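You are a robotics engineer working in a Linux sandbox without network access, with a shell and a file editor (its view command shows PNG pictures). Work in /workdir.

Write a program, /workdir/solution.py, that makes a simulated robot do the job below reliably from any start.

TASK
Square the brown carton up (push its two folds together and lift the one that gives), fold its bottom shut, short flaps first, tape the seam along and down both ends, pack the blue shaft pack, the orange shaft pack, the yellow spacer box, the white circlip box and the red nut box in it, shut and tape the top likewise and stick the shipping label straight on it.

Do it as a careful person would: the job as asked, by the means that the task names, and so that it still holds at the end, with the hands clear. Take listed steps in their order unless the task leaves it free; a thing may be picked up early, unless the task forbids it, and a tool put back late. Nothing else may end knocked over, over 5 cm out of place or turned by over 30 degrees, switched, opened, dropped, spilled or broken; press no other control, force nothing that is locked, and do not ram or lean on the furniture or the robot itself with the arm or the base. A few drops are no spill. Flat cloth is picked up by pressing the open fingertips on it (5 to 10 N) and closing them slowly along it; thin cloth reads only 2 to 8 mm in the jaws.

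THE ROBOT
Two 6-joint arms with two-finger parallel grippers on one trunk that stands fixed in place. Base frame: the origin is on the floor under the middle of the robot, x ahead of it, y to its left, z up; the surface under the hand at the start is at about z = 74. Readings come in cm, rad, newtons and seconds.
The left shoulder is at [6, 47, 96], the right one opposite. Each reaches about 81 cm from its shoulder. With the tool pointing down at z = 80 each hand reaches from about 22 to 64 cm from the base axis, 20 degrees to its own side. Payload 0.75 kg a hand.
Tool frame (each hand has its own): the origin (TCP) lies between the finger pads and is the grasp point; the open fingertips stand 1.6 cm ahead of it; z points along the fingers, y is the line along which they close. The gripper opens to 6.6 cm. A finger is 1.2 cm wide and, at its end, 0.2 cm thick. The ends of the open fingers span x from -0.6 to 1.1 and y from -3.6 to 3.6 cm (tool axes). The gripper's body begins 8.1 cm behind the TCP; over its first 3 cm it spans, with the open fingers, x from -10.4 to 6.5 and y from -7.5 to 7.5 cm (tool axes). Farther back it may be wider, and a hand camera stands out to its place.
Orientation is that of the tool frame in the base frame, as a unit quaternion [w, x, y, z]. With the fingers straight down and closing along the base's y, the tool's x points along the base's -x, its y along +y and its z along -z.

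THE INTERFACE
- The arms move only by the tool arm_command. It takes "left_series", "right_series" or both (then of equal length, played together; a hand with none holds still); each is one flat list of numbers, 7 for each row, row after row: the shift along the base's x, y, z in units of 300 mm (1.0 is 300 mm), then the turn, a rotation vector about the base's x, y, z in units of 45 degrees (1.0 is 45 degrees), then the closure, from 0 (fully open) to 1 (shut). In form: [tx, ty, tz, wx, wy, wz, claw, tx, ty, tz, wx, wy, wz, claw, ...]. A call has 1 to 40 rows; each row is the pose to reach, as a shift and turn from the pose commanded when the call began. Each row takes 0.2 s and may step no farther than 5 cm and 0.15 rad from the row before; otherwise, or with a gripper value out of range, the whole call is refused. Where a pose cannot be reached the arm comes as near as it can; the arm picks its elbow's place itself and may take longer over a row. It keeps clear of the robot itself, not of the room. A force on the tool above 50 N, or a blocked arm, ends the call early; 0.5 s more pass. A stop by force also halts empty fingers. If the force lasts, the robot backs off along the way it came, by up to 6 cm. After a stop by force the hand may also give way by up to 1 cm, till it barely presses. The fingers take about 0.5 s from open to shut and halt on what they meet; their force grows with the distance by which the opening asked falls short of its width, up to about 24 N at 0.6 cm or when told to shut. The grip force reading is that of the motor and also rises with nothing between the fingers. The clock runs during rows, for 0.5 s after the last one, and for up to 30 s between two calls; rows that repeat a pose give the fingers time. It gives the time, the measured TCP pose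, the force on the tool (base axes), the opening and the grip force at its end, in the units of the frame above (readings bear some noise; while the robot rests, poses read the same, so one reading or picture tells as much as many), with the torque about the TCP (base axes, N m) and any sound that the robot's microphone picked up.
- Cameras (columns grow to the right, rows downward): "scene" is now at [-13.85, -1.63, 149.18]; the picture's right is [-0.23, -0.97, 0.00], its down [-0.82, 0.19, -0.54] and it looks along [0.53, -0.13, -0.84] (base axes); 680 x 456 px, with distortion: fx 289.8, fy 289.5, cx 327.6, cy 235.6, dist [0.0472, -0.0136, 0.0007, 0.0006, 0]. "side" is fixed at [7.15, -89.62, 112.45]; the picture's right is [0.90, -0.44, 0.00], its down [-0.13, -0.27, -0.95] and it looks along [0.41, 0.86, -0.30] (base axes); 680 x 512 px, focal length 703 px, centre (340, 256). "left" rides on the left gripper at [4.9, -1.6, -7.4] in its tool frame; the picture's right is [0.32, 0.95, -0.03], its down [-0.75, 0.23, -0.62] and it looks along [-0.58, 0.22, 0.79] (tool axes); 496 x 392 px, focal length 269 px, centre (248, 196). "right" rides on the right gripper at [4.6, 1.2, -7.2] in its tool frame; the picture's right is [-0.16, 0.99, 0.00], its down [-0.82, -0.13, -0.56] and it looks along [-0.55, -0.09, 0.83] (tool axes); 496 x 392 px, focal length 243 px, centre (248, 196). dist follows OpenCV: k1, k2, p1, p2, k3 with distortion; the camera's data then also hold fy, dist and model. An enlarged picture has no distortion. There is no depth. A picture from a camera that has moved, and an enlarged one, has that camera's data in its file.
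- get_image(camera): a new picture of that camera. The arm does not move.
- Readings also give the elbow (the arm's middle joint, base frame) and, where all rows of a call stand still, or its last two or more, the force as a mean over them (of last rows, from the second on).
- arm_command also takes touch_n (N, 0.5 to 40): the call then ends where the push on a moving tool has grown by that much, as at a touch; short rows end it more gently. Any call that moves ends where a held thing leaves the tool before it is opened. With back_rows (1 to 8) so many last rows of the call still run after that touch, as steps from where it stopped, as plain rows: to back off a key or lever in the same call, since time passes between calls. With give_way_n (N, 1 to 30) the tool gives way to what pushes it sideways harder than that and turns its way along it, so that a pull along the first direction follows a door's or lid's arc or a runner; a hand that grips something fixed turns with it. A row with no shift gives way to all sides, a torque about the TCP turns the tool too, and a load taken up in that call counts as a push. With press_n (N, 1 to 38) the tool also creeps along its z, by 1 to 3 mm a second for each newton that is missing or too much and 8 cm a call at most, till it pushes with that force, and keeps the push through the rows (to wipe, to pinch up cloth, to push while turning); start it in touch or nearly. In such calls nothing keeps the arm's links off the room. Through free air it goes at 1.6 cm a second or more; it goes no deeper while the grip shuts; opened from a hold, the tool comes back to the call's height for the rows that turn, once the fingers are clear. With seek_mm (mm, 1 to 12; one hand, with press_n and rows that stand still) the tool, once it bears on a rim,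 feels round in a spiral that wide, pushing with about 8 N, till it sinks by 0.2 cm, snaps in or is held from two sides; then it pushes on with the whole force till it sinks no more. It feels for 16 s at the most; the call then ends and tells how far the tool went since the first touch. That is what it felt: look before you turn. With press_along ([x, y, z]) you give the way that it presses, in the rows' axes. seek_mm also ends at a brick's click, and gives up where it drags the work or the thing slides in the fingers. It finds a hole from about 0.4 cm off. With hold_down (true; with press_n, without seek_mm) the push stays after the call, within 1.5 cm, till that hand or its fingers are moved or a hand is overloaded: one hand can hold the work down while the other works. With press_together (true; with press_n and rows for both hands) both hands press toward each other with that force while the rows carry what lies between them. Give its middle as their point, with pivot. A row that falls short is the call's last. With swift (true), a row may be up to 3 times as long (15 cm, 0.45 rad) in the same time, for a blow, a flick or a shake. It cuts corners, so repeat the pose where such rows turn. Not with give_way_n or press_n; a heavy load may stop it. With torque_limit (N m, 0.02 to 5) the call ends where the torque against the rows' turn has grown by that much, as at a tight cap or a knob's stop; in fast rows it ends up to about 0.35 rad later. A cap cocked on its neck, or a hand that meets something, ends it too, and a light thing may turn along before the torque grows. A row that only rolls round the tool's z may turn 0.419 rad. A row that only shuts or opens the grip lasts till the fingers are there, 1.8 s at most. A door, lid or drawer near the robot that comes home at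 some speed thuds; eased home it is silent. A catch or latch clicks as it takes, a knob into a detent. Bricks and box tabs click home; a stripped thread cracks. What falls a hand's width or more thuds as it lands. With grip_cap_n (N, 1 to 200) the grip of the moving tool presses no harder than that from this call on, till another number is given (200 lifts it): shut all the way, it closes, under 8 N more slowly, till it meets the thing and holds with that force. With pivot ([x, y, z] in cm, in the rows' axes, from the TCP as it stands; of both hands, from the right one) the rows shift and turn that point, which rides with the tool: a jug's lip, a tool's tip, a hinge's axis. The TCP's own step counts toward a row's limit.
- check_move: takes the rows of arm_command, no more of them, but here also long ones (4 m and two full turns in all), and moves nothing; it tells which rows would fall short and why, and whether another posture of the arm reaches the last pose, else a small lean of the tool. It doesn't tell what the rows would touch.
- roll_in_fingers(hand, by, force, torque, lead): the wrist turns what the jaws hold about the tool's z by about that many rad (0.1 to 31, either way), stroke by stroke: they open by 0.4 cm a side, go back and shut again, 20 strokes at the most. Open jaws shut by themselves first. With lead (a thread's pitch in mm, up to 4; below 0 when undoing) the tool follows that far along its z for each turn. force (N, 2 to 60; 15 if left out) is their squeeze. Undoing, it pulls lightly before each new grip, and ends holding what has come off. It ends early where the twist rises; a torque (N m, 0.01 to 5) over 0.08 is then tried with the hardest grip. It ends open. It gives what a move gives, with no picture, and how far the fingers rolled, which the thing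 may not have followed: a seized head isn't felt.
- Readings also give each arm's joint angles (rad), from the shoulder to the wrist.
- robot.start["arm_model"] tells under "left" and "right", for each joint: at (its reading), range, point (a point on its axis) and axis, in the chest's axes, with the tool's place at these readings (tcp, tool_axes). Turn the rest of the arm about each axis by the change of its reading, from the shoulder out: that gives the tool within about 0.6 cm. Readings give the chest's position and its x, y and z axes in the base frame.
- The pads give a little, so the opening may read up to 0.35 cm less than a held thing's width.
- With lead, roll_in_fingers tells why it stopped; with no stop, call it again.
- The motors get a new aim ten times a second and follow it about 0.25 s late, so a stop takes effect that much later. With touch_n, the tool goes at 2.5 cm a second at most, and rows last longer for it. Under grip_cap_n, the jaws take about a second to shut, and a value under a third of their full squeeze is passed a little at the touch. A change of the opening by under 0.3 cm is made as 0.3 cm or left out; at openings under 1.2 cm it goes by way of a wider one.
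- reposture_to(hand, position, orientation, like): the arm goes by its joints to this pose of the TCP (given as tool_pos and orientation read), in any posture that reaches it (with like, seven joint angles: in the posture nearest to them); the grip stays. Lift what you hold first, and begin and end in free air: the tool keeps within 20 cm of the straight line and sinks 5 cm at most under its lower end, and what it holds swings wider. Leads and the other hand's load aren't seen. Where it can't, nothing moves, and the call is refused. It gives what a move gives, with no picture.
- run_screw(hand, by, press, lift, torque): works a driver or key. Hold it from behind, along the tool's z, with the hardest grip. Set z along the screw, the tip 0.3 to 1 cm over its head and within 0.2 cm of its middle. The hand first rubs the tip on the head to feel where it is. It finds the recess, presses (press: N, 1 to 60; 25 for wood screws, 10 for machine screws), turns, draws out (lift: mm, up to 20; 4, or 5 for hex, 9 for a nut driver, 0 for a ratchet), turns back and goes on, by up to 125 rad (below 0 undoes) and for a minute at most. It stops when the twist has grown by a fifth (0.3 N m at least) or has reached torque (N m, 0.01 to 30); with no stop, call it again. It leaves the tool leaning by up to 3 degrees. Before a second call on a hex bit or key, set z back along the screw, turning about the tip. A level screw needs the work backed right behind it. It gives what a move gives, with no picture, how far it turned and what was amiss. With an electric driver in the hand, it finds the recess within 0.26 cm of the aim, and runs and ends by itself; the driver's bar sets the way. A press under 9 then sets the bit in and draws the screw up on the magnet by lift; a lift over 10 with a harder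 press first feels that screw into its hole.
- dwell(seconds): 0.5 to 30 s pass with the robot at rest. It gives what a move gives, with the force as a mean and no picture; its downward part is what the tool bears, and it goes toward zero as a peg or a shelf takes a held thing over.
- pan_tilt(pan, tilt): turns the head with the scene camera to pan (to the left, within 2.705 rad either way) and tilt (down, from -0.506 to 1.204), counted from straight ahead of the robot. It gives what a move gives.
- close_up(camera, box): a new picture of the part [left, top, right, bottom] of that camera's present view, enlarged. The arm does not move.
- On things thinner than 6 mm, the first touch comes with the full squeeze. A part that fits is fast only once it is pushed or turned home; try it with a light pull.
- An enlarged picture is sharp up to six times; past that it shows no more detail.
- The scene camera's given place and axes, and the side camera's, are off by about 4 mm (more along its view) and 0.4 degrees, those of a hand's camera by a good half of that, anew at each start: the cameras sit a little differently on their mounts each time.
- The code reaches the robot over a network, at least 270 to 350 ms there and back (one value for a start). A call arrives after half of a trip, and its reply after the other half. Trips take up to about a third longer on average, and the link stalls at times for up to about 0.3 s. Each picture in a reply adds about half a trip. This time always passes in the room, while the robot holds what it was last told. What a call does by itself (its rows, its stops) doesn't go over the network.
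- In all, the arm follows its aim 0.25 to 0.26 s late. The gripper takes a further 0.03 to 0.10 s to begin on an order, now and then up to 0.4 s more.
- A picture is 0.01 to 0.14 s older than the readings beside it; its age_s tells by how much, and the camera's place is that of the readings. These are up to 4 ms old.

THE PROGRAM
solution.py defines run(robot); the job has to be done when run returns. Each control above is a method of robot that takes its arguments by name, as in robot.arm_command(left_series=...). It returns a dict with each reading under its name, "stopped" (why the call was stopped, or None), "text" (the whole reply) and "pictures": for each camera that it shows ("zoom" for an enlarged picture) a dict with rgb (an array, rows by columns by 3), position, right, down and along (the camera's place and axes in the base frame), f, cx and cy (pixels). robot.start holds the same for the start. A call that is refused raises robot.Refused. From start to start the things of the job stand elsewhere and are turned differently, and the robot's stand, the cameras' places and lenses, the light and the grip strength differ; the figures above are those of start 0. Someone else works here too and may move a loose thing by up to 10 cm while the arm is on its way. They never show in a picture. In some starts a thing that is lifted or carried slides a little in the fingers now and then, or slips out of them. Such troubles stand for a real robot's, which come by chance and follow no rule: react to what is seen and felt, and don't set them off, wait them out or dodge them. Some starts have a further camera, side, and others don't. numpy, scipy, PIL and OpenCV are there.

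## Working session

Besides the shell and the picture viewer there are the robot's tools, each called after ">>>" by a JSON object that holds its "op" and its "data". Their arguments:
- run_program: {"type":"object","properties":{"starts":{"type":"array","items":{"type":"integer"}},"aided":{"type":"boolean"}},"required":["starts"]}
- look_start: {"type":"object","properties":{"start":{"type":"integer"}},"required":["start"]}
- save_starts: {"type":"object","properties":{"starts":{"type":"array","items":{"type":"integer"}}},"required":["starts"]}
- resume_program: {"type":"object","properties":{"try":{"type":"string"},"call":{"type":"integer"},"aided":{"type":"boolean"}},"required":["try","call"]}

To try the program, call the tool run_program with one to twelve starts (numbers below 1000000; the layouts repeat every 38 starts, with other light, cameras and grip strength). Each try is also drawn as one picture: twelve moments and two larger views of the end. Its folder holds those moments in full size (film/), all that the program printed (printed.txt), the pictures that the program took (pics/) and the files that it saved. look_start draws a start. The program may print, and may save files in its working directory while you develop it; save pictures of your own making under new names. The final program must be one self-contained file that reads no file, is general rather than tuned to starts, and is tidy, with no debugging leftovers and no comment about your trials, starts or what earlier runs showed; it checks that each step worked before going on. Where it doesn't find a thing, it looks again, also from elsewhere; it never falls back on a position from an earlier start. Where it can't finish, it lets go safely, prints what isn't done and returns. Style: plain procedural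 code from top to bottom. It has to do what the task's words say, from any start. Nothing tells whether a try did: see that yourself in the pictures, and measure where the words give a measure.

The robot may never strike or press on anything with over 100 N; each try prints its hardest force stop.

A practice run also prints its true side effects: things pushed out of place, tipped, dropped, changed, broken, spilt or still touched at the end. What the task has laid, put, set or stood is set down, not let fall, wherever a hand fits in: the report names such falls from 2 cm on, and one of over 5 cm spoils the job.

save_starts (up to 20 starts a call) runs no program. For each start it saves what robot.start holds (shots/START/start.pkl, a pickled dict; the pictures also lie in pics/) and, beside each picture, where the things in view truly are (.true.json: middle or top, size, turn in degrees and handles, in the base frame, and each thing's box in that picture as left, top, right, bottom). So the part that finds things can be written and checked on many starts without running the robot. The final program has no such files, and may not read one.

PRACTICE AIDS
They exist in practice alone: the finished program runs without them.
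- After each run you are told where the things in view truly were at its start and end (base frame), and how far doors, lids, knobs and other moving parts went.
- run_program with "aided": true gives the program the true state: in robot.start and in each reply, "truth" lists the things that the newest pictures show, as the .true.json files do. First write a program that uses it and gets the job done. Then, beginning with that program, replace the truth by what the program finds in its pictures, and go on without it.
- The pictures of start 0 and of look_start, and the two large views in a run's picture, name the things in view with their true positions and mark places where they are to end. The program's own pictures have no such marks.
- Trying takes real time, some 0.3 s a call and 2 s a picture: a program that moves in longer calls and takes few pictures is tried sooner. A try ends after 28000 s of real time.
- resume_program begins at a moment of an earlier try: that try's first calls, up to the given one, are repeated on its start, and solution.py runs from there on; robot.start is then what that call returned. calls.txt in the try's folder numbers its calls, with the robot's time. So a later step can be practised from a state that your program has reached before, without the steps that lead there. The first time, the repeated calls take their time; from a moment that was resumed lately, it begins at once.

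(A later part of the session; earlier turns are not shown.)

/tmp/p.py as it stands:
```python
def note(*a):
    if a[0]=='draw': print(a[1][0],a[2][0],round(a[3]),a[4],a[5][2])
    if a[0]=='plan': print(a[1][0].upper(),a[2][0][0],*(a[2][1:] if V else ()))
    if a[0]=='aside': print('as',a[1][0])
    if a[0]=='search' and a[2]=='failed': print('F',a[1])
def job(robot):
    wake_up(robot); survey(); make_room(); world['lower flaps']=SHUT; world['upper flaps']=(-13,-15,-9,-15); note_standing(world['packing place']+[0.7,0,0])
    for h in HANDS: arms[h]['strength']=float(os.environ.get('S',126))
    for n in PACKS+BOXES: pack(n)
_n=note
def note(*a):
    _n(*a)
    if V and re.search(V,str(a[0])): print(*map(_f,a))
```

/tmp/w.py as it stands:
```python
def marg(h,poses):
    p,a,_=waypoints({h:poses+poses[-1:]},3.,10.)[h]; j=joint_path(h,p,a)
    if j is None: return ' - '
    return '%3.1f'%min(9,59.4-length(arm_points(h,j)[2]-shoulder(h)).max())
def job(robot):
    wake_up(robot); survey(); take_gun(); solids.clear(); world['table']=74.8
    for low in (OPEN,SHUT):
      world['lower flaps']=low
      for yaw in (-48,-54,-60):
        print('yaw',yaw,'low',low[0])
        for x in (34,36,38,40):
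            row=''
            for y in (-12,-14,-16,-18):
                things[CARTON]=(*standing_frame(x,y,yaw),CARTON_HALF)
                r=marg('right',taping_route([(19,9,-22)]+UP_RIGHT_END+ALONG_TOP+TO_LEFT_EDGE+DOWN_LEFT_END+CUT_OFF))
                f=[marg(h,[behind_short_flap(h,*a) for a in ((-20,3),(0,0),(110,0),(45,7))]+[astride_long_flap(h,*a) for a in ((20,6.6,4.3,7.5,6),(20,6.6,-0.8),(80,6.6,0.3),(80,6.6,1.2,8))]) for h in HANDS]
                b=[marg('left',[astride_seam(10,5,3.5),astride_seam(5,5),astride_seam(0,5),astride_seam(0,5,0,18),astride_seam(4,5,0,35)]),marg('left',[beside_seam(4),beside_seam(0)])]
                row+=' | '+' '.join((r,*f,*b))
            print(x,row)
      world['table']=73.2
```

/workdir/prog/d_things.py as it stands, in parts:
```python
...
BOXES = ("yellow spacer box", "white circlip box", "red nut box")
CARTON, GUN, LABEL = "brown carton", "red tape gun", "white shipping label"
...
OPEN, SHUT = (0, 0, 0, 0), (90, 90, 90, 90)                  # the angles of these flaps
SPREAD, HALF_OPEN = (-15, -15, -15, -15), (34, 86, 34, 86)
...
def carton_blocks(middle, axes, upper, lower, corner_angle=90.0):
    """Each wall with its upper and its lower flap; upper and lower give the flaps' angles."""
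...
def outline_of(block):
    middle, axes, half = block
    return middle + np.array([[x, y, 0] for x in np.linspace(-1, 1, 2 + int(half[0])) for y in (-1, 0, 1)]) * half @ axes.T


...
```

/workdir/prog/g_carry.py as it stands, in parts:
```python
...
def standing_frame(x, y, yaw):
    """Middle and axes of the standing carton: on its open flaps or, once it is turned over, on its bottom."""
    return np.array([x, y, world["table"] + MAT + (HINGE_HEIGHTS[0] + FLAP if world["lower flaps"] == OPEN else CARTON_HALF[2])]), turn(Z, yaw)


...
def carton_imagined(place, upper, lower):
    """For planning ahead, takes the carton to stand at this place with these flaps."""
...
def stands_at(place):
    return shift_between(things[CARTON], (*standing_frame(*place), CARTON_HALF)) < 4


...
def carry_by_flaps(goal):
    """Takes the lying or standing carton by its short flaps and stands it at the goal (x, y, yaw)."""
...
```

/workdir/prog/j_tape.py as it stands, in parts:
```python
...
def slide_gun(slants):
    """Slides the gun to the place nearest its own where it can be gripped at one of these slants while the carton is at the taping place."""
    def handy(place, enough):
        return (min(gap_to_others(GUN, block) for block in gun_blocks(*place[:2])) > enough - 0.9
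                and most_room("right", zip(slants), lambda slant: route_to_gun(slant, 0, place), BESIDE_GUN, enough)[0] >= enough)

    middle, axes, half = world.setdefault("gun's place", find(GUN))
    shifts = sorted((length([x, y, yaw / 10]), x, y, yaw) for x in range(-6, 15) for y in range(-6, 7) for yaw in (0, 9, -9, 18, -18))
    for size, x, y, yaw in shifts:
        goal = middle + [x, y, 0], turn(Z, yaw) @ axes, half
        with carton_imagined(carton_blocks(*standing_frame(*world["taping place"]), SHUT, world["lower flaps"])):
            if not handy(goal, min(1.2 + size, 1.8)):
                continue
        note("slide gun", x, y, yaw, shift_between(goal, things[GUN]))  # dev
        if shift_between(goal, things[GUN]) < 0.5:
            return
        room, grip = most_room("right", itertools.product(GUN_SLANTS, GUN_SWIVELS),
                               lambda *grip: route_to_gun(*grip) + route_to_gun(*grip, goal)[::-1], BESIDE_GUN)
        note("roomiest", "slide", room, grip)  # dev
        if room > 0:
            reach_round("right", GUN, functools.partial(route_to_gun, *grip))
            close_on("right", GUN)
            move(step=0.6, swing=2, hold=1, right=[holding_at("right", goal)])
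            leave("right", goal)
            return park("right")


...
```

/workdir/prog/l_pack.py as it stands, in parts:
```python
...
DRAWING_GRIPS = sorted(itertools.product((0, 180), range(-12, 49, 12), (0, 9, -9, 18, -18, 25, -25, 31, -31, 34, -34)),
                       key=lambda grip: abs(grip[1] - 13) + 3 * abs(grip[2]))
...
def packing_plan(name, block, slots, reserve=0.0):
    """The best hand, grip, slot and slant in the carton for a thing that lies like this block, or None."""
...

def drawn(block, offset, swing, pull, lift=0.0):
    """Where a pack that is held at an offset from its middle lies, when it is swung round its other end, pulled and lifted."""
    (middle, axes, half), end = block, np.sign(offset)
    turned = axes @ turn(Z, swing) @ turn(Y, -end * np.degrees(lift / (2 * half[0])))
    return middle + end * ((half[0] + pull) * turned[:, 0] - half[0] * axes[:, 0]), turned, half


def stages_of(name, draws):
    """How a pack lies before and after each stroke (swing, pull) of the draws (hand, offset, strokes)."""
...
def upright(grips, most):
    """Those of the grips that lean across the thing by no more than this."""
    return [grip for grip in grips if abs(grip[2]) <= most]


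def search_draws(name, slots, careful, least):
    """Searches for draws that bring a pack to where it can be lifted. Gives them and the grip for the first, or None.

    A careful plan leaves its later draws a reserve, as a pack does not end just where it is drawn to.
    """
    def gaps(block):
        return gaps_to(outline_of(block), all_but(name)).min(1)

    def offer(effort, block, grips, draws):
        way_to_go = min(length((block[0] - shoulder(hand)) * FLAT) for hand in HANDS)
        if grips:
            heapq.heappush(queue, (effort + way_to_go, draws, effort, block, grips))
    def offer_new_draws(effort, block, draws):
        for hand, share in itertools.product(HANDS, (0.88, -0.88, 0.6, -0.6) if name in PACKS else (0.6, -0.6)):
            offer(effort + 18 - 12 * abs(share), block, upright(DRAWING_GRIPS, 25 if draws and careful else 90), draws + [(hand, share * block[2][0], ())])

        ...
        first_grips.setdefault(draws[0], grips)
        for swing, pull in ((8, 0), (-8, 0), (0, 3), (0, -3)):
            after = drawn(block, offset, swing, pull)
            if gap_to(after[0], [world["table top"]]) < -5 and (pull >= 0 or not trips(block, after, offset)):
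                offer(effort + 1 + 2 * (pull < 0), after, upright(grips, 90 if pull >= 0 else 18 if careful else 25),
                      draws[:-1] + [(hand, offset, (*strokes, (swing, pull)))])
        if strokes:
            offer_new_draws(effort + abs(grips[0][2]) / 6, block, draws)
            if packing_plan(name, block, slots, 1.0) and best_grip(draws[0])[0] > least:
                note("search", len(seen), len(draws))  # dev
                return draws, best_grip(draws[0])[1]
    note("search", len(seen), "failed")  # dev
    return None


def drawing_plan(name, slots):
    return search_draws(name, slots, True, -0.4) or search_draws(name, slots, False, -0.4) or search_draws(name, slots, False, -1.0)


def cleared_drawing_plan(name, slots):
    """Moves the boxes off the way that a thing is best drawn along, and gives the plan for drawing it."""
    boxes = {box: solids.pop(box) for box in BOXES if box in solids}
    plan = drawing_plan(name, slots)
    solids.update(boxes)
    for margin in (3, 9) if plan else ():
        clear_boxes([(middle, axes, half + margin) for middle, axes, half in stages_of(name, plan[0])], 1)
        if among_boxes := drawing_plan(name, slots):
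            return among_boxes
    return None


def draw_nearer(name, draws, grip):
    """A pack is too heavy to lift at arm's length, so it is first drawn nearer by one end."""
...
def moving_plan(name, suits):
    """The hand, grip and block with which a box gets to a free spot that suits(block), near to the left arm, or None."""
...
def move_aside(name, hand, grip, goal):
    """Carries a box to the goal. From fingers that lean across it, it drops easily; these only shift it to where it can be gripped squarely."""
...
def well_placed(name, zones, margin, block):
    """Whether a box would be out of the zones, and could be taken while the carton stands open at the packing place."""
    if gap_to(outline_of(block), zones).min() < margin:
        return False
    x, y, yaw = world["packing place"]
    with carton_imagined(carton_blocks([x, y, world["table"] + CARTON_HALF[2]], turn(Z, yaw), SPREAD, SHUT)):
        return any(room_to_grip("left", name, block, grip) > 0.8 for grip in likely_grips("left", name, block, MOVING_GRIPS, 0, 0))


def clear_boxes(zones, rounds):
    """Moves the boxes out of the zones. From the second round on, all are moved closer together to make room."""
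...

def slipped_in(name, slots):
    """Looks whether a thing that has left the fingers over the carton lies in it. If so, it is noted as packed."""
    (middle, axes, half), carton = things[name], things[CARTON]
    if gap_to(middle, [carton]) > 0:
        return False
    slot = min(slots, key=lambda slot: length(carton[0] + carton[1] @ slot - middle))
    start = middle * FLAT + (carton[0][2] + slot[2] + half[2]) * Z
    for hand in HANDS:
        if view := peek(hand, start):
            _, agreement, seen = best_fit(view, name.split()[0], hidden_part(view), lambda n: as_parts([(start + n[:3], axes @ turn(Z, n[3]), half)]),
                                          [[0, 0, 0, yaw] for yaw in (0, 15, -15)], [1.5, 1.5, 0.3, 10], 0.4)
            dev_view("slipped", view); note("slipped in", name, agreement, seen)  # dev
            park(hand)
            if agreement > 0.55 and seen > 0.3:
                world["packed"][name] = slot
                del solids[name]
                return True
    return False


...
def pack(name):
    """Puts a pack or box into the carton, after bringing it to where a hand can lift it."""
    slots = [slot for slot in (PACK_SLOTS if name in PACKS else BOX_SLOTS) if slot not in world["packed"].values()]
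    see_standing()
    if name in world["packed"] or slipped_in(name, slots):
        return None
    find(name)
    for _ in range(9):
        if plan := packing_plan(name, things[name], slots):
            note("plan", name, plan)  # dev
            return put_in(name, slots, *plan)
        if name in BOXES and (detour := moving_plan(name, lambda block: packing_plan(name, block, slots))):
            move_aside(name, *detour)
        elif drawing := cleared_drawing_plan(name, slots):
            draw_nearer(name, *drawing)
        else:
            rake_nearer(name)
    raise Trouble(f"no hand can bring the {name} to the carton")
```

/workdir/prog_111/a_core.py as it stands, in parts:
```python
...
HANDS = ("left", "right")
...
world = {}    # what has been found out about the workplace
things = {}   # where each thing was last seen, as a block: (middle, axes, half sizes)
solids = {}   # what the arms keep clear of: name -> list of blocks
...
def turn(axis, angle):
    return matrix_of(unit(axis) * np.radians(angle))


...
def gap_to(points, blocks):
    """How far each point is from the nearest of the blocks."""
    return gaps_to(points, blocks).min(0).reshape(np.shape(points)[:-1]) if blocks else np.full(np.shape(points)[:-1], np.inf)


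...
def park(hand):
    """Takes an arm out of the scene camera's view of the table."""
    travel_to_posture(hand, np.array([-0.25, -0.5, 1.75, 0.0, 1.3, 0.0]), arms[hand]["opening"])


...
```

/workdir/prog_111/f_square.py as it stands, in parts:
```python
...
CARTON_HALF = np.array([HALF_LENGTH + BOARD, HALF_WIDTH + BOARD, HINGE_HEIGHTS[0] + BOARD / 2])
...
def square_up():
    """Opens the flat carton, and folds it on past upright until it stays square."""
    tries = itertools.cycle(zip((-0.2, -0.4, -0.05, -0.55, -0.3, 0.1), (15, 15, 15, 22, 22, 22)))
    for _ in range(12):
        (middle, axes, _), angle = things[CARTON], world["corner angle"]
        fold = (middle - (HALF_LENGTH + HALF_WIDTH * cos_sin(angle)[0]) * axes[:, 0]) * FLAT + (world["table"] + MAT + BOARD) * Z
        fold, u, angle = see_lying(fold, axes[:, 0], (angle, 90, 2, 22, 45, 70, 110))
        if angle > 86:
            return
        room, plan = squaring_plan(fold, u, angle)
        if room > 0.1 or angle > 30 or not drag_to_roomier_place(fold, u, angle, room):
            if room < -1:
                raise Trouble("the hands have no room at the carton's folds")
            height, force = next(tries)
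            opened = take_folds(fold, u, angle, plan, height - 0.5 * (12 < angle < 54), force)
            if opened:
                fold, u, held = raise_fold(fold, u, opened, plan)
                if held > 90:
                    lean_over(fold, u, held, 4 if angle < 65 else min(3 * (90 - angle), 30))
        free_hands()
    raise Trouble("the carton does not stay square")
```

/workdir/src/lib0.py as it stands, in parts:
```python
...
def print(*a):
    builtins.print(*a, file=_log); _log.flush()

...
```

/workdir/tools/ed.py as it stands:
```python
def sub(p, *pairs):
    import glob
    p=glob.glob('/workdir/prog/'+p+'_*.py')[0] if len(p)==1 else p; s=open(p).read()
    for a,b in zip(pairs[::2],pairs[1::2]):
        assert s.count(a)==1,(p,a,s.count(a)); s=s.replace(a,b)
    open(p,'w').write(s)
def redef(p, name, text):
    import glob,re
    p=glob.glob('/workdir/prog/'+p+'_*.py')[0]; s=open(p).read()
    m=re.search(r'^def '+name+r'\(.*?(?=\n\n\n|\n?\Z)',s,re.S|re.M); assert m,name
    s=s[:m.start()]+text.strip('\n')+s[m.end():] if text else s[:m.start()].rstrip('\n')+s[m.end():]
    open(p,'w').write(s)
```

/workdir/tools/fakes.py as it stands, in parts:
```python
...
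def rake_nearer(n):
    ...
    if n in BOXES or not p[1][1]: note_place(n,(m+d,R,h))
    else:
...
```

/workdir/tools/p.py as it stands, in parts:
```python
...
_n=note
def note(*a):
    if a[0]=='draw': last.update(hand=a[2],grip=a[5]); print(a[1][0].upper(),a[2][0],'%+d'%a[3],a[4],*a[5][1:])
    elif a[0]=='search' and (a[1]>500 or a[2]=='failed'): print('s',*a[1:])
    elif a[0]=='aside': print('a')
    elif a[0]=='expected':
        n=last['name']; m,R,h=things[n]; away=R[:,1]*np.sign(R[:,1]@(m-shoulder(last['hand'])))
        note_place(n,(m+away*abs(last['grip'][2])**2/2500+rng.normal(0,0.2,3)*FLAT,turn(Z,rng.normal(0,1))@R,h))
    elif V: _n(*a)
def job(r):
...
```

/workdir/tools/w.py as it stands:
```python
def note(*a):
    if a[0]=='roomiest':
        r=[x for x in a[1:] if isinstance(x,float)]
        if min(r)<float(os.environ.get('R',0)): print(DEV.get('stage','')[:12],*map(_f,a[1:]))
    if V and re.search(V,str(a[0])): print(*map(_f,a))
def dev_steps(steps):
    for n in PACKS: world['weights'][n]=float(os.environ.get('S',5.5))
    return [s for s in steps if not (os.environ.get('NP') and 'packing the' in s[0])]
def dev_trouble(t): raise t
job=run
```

```bash
cd /workdir && python3 - <<'EOF'
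exec(open('/workdir/tools/ed.py').read())
sub('j','carton_imagined(carton_blocks(*standing_frame(*world["taping place"]), SHUT, world["lower flaps"]))','carton_imagined(world["taping place"], SHUT, world["lower flaps"])')
sub('l','''    x, y, yaw = world["packing place"]
    with carton_imagined(carton_blocks([x, y, world["table"] + CARTON_HALF[2]], turn(Z, yaw), SPREAD, SHUT)):''','''    with carton_imagined(world["packing place"], SPREAD, SHUT):''',
'''def drawn(block,''','''def clear_of_carton(block):
    return gap_to(outline_of(block), [things[CARTON]]).min() > 1.2


def can_be_packed(name, block, slots, reserve):
    """Whether a thing that lies like this block could be packed. A carton that was taken aside counts as brought back."""
    if not stands_at(world["taping place"]):
        return packing_plan(name, block, slots, reserve)
    with carton_imagined(world["packing place"], world["upper flaps"], SHUT):
        return clear_of_carton(block) and packing_plan(name, block, slots, reserve)


def drawn(block,''',
'upright(DRAWING_GRIPS, 25 if draws and careful else 90)','upright(DRAWING_GRIPS, 25 if careful else 90)',
'if packing_plan(name, block, slots, 1.0) and best','if can_be_packed(name, block, slots, 1.0) and best',
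'''    A careful plan leaves its later draws a reserve, as''','''    A careful plan leans the hand little, and leaves its later draws a reserve, as''',
'''        if name in BOXES and (detour := moving_plan(name, lambda block: packing_plan(name, block, slots))):
            move_aside(name, *detour)
        elif drawing := cleared_drawing_plan(name, slots):
            draw_nearer(name, *drawing)
        else:
            rake_nearer(name)
''','''        bring_nearer(name, slots)
''','for _ in range(9):','for _ in range(12):',
'''def slipped_in(''','''def shift_carton(place):
    note("CARTON", place)  # dev
    carry_by_flaps(place)
    for hand in HANDS:
        park(hand)


def bring_nearer(name, slots):
    """Takes one step toward having a thing where it can be packed. If the carton is in the way, it is taken aside meanwhile."""
    aside = stands_at(world["taping place"])
    if aside and can_be_packed(name, things[name], slots, 0.3):
        return shift_carton(world["packing place"])
    if name in BOXES and (detour := moving_plan(name, lambda block: can_be_packed(name, block, slots, 0))):
        return move_aside(name, *detour)
    if drawing := cleared_drawing_plan(name, slots, True):
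        return draw_nearer(name, *drawing)
    with carton_imagined(world["taping place"], world["upper flaps"], SHUT):
        more_room_aside = not aside and clear_of_carton(things[name]) and plan_without_boxes(name, slots, True)
    if more_room_aside:
        return shift_carton(world["taping place"])
    if drawing := cleared_drawing_plan(name, slots, False):
        return draw_nearer(name, *drawing)
    return rake_nearer(name)


def slipped_in(''')
redef('l','drawing_plan','''
def drawing_plan(name, slots, careful):
    return search_draws(name, slots, careful, -0.4) or (None if careful else search_draws(name, slots, careful, -1.0))


def plan_without_boxes(name, slots, careful):
    boxes = {box: solids.pop(box) for box in BOXES if box in solids}
    plan = drawing_plan(name, slots, careful)
    solids.update(boxes)
    return plan
''')
redef('l','cleared_drawing_plan','''
def cleared_drawing_plan(name, slots, careful):
    """Moves the boxes off the way that a thing is best drawn along, and gives the plan for drawing it."""
    plan = plan_without_boxes(name, slots, careful)
    for margin in (3, 9) if plan else ():
        clear_boxes([(middle, axes, half + margin) for middle, axes, half in stages_of(name, plan[0])], 1)
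        if among_boxes := drawing_plan(name, slots, careful):
            return among_boxes
    return None
''')
sub('/workdir/tools/p.py',"    elif a[0]=='aside': print('a')","    elif a[0]=='aside': print('a')\n    elif a[0]=='CARTON': print('CARTON')")
EOF
cat tools/dryall.sh tools/fakes.py | head -60; NB=1 T=200 tools/dryall.sh tools/p.py; cut -c1-200 /tmp/all.txt
```

```text
#!/bin/bash
# dryall.sh exp.py [starts]: two processes; output sorted in /tmp/all.txt
cd /workdir; E=$1; shift; S=${@:-$(seq 0 37)}; export OMP_NUM_THREADS=1 OPENBLAS_NUM_THREADS=1; rm -f /tmp/dry_*.txt
echo $S | tr ' ' '\n' | xargs -P2 -I{} sh -c "timeout ${T:-200} python3 -u tools/dry3.py $E {} > /tmp/dry_{}.txt 2>&1"
for s in $S; do echo "[$s] $(sed 's/ shaft pack//; s/ spacer box\| circlip box\| nut box//; s/.run:[0-9]*., //g; s/.dev_trouble:[0-9]*., //; s/^ *//' /tmp/dry_$s.txt | tr '\n' ';')"; done > /tmp/all.txt
def explain(hand,poses,ignore=AT_WORK):
    points,axes,op=waypoints({hand:poses+poses[-1:]},3.0,10.0)[hand]; o=postures_for(hand,points,axes); m=joint_margin(o)
    for k in range(len(o)): print(hand,points[k],o[k,0],o[k,1,3:],m[k],clearance(hand,o[k,:1],op.max(),ignore))
if os.environ.get('X'):
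    _mr=most_room
    def most_room(hand,options,route,ignore=(),enough=1.5):
        options=list(options); r=_mr(hand,options,route,ignore,enough)
        if r[0]<0: print(r); explain(hand,route(*r[1]),ignore); sys.exit()
        return r
def spotted(n,*a):
    note_place(n,things[n]); return True
def dev_gun(*a): pass
def gripped(*a): return True
def heard(s): return 9
def see_in_hand(h): pass
def dev_inside(h): pass
def worst(hand,poses,ignore=AT_WORK):
    p,a,op=waypoints({hand:poses+poses[-1:]},3.0,10.0)[hand]; j=joint_path(hand,p,a)
    if j is None:
        o=postures_for(hand,p,a); m=joint_margin(o).max(1); k=m.argmin(); return 'unreach %d/%d'%(k,len(m)),o[k,0].round(2),round(m[k],2)
    c=clearance(hand,j,op.max(),ignore); k=c.argmin(); P,r=arm_balls(hand,j[k:k+1],op.max()); P=P[0]
    g={n:gap_to(P,b)-r for n,b in solids.items() if n not in ignore}; g['plat']=np.hypot(np.maximum(P[:,0]-18,0),np.maximum(P[:,2]-83.5,0))-1.2-r
    if 'table' not in ignore: g['table']=P[:,2]-world['table']-r
    n=min(g,key=lambda n:g[n].min()); return '%.1f at %d/%d'%(c[k],k,len(c)),n,int(g[n].argmin()),round(float(g[n].min()),1)
def dev_label(t): pass

def snap(extra=()):
    k=4; im=np.full((290,400,3),255,np.uint8)
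    def px(p): return np.int32(np.c_[(55-p[:,1])*k,(86-p[:,0])*k])
    def poly(b,c,t=-1):
        h=cv2.convexHull(px(corners_of(*b))); cv2.fillConvexPoly(im,h,c) if t<0 else cv2.polylines(im,[h],True,c,1)
    col={'blue':(0,80,255),'orange':(255,140,0),'yellow':(220,200,0),'white':(150,150,150),'red':(230,0,0),'brown':(200,160,110)}
    poly(world['table top'],(232,232,240)); poly(world['mat'],(200,230,200))
    for n in things:
        for b in solids.get(n,[]): poly(b,(40,40,40) if n==LABEL else col[n.split()[0]],1 if b[2][2]<0.1 else -1)
    for P in ('packing place','taping place'): poly((*standing_frame(*world[P]),CARTON_HALF),(0,150,0),1)
    for b in extra: poly(b,(255,0,255),1)
    for h in HANDS: cv2.circle(im,px(shoulder(h)[None])[0].tolist(),int(58*k),(170,170,255),1)
    cv2.putText(im,str(Rb.s),(3,285),0,0.6,(0,0,0),2); cv2.rectangle(im,(0,0),(399,289),(0,0,0),1); np.save(f'/tmp/snap_{Rb.s}.npy',im)
confirmed=spotted
def tape_shows(v,spots): return np.full(len(spots),world['upper flaps'][2]>72)
def see_label_in_hand(r): return (0,0)
def label_lies_straight(): return True
def dev_near(*a): pass

_rk=rake_nearer
def rake_nearer(n):
    p=raking_plan(n); _rk(n); r=raking_route(n,*p[1]); m,R,h=things[n]; d=r[3][0]-r[2][0]; d=d-unit(d)*0.8
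    if n in BOXES or not p[1][1]: note_place(n,(m+d,R,h))
    else:
        e=np.sign((r[2][0]-m)@R[:,0]); a=m-e*h[0]*R[:,0]; b=m+e*h[0]*R[:,0]+d; note_place(n,((a+b)/2,turn(Z,yaw_of(e*(b-a))),h))
[0] B r +10 pRppppppp 12 0;0 ok 118 242 1.7;
[1] B r +10 RRRpRpRp 12 25;s 248 failed;CARTON;a;a;O l -10 pLLLpLppppppp 0 18;CARTON;1 ok 284 301 4.0;
[2] a;B l -10 LpLpLppLp 0 -25;O r -10 LLLLL 48 -18;2 ok 184 258 2.0;
[3] B r +10 RRRppRRp 12 -25;a;O l -10 pppppppp 12 25;3 ok 171 257 1.9;
[4] B r -10 LLLL 24 -9;O r +10 RppRppppRp 24 -18;4 ok 131 285 1.1;
[5] s 8 failed;s 8 failed;B r +10 RRpRpRRpp 12 -31;a;O l -10 ppLLpLLp 0 9;5 ok 171 273 2.0;
[6] B r -10 LL 24 0;a;s 247 failed;a;a;a;O l -10 pppppppppRp 24 -25;6 ok 298 323 4.2;
[7] a;B l -10 LLLLpLpp 0 18;O r -10 LLLLL 48 -18;7 ok 186 245 2.4;
[8] B r +10 ppppRppp 24 -18;O r -10 LLL 24 0;8 ok 133 260 1.3;
[9] a;B l -10 LpLpLpp 0 18;O r +10 RpRppRR 12 25;9 ok 181 256 1.6;
[10] O r +10 ppppp 12 0;10 ok 102 257 1.0;
[11] B r +10 ppR 12 0;O r +10 pppppp 12 0;11 ok 125 264 1.1;
[12] O r +10 ppppppp 24 0;12 ok 102 247 0.9;
[13] s 801 2;s 801 2;B l +7 Rppp 36 25;B r +10 pppppppp 36 9;O r -10 LLLLLL 48 -25;13 ok 167 272 3.6;
[14] B l -10 pLpppp 0 -9;O r -10 LLLLLL 24 -25;14 ok 138 253 1.1;
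[15] a;B l -7 LLLpppLppp 12 25;s 8 failed;s 8 failed;O r +10 RRRpRpRpR 12 34;15 ok 182 258 5.4;
[16] O r +10 pppRpppR 36 0;16 ok 107 241 1.0;
[17] B r -10 LLLLL 24 -18;s 1010 4;s 983 4;O l -7 ppR 12 -25;s 2159 3;s 2159 3;O l +10 RRpp 36 25;s 738 2;s 738 2;O l -10 LX 12 -18;O r +10 ppppppppp 48 9;17 ok 212 307 8.8;
[18] s 11 failed;s 11 failed;a;B l -7 LLL 0 31;B l -7 LpLpp 12 9;B l -10 ppppLL -12 -25;O r +10 RpRppRpR 12 -18;18 ok 223 278 3.5;
[19] B r +10 RRpppp 24 0;19 ok 103 261 0.9;
[20] B r -10 LLLLL 24 -18;s 520 3;a;a;O l -10 LLLpp -12 -18;O l -10 LpLppp 12 9;20 ok 247 302 8.1;
[21] s 213 failed;s 512 1;CARTON;s 512 1;a;a;a;B l -7 LLLLLpppppppppp 0 -25;CARTON;O r +10 RppRRRppp 0 25;21 ok 366 325 13.2;
[22] B r -10 LLLLLLL 36 -25;a;O l -10 pLppppp 12 -18;22 ok 195 261 2.1;
[23] O l -10 LppLLLLp 0 -9;23 ok 114 253 0.9;
[24] B r +10 pppp 12 0;24 ok 102 285 0.9;
[25] s 8 failed;s 8 failed;B r +10 RRRppRpppR 12 -31;a;O l -10 pLppppp 12 9;25 ok 183 261 2.3;
[26] B r +10 RRRppppRp 12 25;s 13 failed;CARTON;a;a;O l -10 pppppppppRRR 12 18;CARTON;26 ok 313 312 7.8;
[27] B r +10 pppppRppppppppRRppRppRpppp -12 18;O r -10 LL 12 0;27 ok 151 257 1.4;
[28] a;B l -10 ppLLLp 12 -9;O r +10 ppRpRR 12 0;28 ok 196 266 2.3;
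[29] O r +10 ppppppp 24 0;29 ok 102 253 0.9;
[30] B r +10 RppRpRRp 12 -18;a;O l -10 LLLpLppLp 0 25;30 ok 164 250 1.7;
[31] O r +10 pRppppRp 12 -9;31 ok 106 250 0.9;
[32] B r +10 ppRRppR 12 -9;O l -10 pppLLLp 0 9;32 ok 125 269 1.1;
[33] a;B l -10 ppppp 0 0;O r -10 LLLLL 48 -18;33 ok 174 283 2.4;
[34] B r -10 LLLLLL 36 -18;O l -7 pRppRppppLppLpLLp -12 18;34 ok 138 252 1.8;
[35] B r +10 Rpppp 12 0;35 ok 105 236 1.0;
[36] B r +10 RpppppRp 12 -9;O r -10 LLL 24 0;36 ok 133 254 1.3;
[37] B r +10 pppppppRpppppppRRppRpp 12 -18;37 ok 129 263 1.2;
```

```bash
cd /workdir && ls && wc -l prog/*.py && ls tools exp && cat tools/dryall.sh && cat tools/s.sh
```

```text
exp
pics
prog
prog_095
prog_096
prog_097
prog_105
prog_109
prog_110
prog_111
runs
shots
solution.py
src
st
start0
tools
v
   610 prog/a_core.py
    54 prog/b_look.py
   122 prog/c_outline.py
   215 prog/d_things.py
    93 prog/dev.py
   191 prog/e_calibrate.py
   229 prog/f_square.py
   145 prog/g_carry.py
   141 prog/h_shut.py
   175 prog/i_take.py
   204 prog/j_tape.py
    48 prog/k_flip.py
   474 prog/l_pack.py
   108 prog/m_label.py
    65 prog/n_run.py
  2874 total
exp:
all.py
e1.py
e10.py
e11.py
e12.py
e13.py
e14.py
e15.py
e16.py
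e17.py
e18.py
e19.py
e2.py
e20.py
e21.py
e22.py
e23.py
e24.py
e25.py
e26.py
e27.py
e28.py
e29.py
e3.py
e30.py
e31.py
e32.py
e33.py
e34.py
e35.py
e36.py
e37.py
e38.py
e39.py
e4.py
e40.py
e41.py
e42.py
e43.py
e44.py
e45.py
e46.py
e47.py
e48.py
e49.py
e5.py
e50.py
e6.py
e7.py
e8.py
e9.py
f1.py
f10.py
f11.py
f12.py
f13.py
f2.py
f3.py
f4.py
f5.py
f6.py
f7.py
f8.py
f9.py
go.py
one.py
sq.py
sq2.py
sq3.py
t1.py
x.py

tools:
boxstat.py
build.py
cal1.py
cal2.py
draws.py
dropstat.py
dry.py
dry2.py
dry3.py
dryall.sh
ed.py
env.py
fakes.py
fiterr.py
fitk.py
geo.py
guns.json
j.py
l.sh
lag.py
last.sh
lay.py
map.py
mats.json
mk.py
mont.py
p.py
plot.py
pv.py
q.py
s.sh
scan.py
sn.py
snaps.py
t.sh
tapes.py
tq.py
trace.py
vw.py
w.py
w2.py
#!/bin/bash
# dryall.sh exp.py [starts]: two processes; output sorted in /tmp/all.txt
cd /workdir; E=$1; shift; S=${@:-$(seq 0 37)}; export OMP_NUM_THREADS=1 OPENBLAS_NUM_THREADS=1; rm -f /tmp/dry_*.txt
echo $S | tr ' ' '\n' | xargs -P2 -I{} sh -c "timeout ${T:-200} python3 -u tools/dry3.py $E {} > /tmp/dry_{}.txt 2>&1"
for s in $S; do echo "[$s] $(sed 's/ shaft pack//; s/ spacer box\| circlip box\| nut box//; s/.run:[0-9]*., //g; s/.dev_trouble:[0-9]*., //; s/^ *//' /tmp/dry_$s.txt | tr '\n' ';')"; done > /tmp/all.txt
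#!/bin/bash
# s.sh RUN : one-line stage summary and troubles
cd /workdir; for R in $(ls -d runs/$1_* | sort -V); do echo "== ${R#runs/} $(grep -E 'CKPT [a-zD]' $R/log.txt | grep -vE 'CKPT (trouble|end)' | tail -1 | cut -c1-70)"; grep -E "TROUBLE|CRASH|RECOVERY|OFF POST|thud|${G:-zzzz}" $R/log.txt | cut -c1-${W:-190}; done
```

```bash
cd /workdir && T=250 tools/dryall.sh tools/w.py > /dev/null 2>&1; grep -v ' ok ' /tmp/all.txt | cut -c1-220; wc -l /tmp/all.txt
```

```text
38 /tmp/all.txt
```

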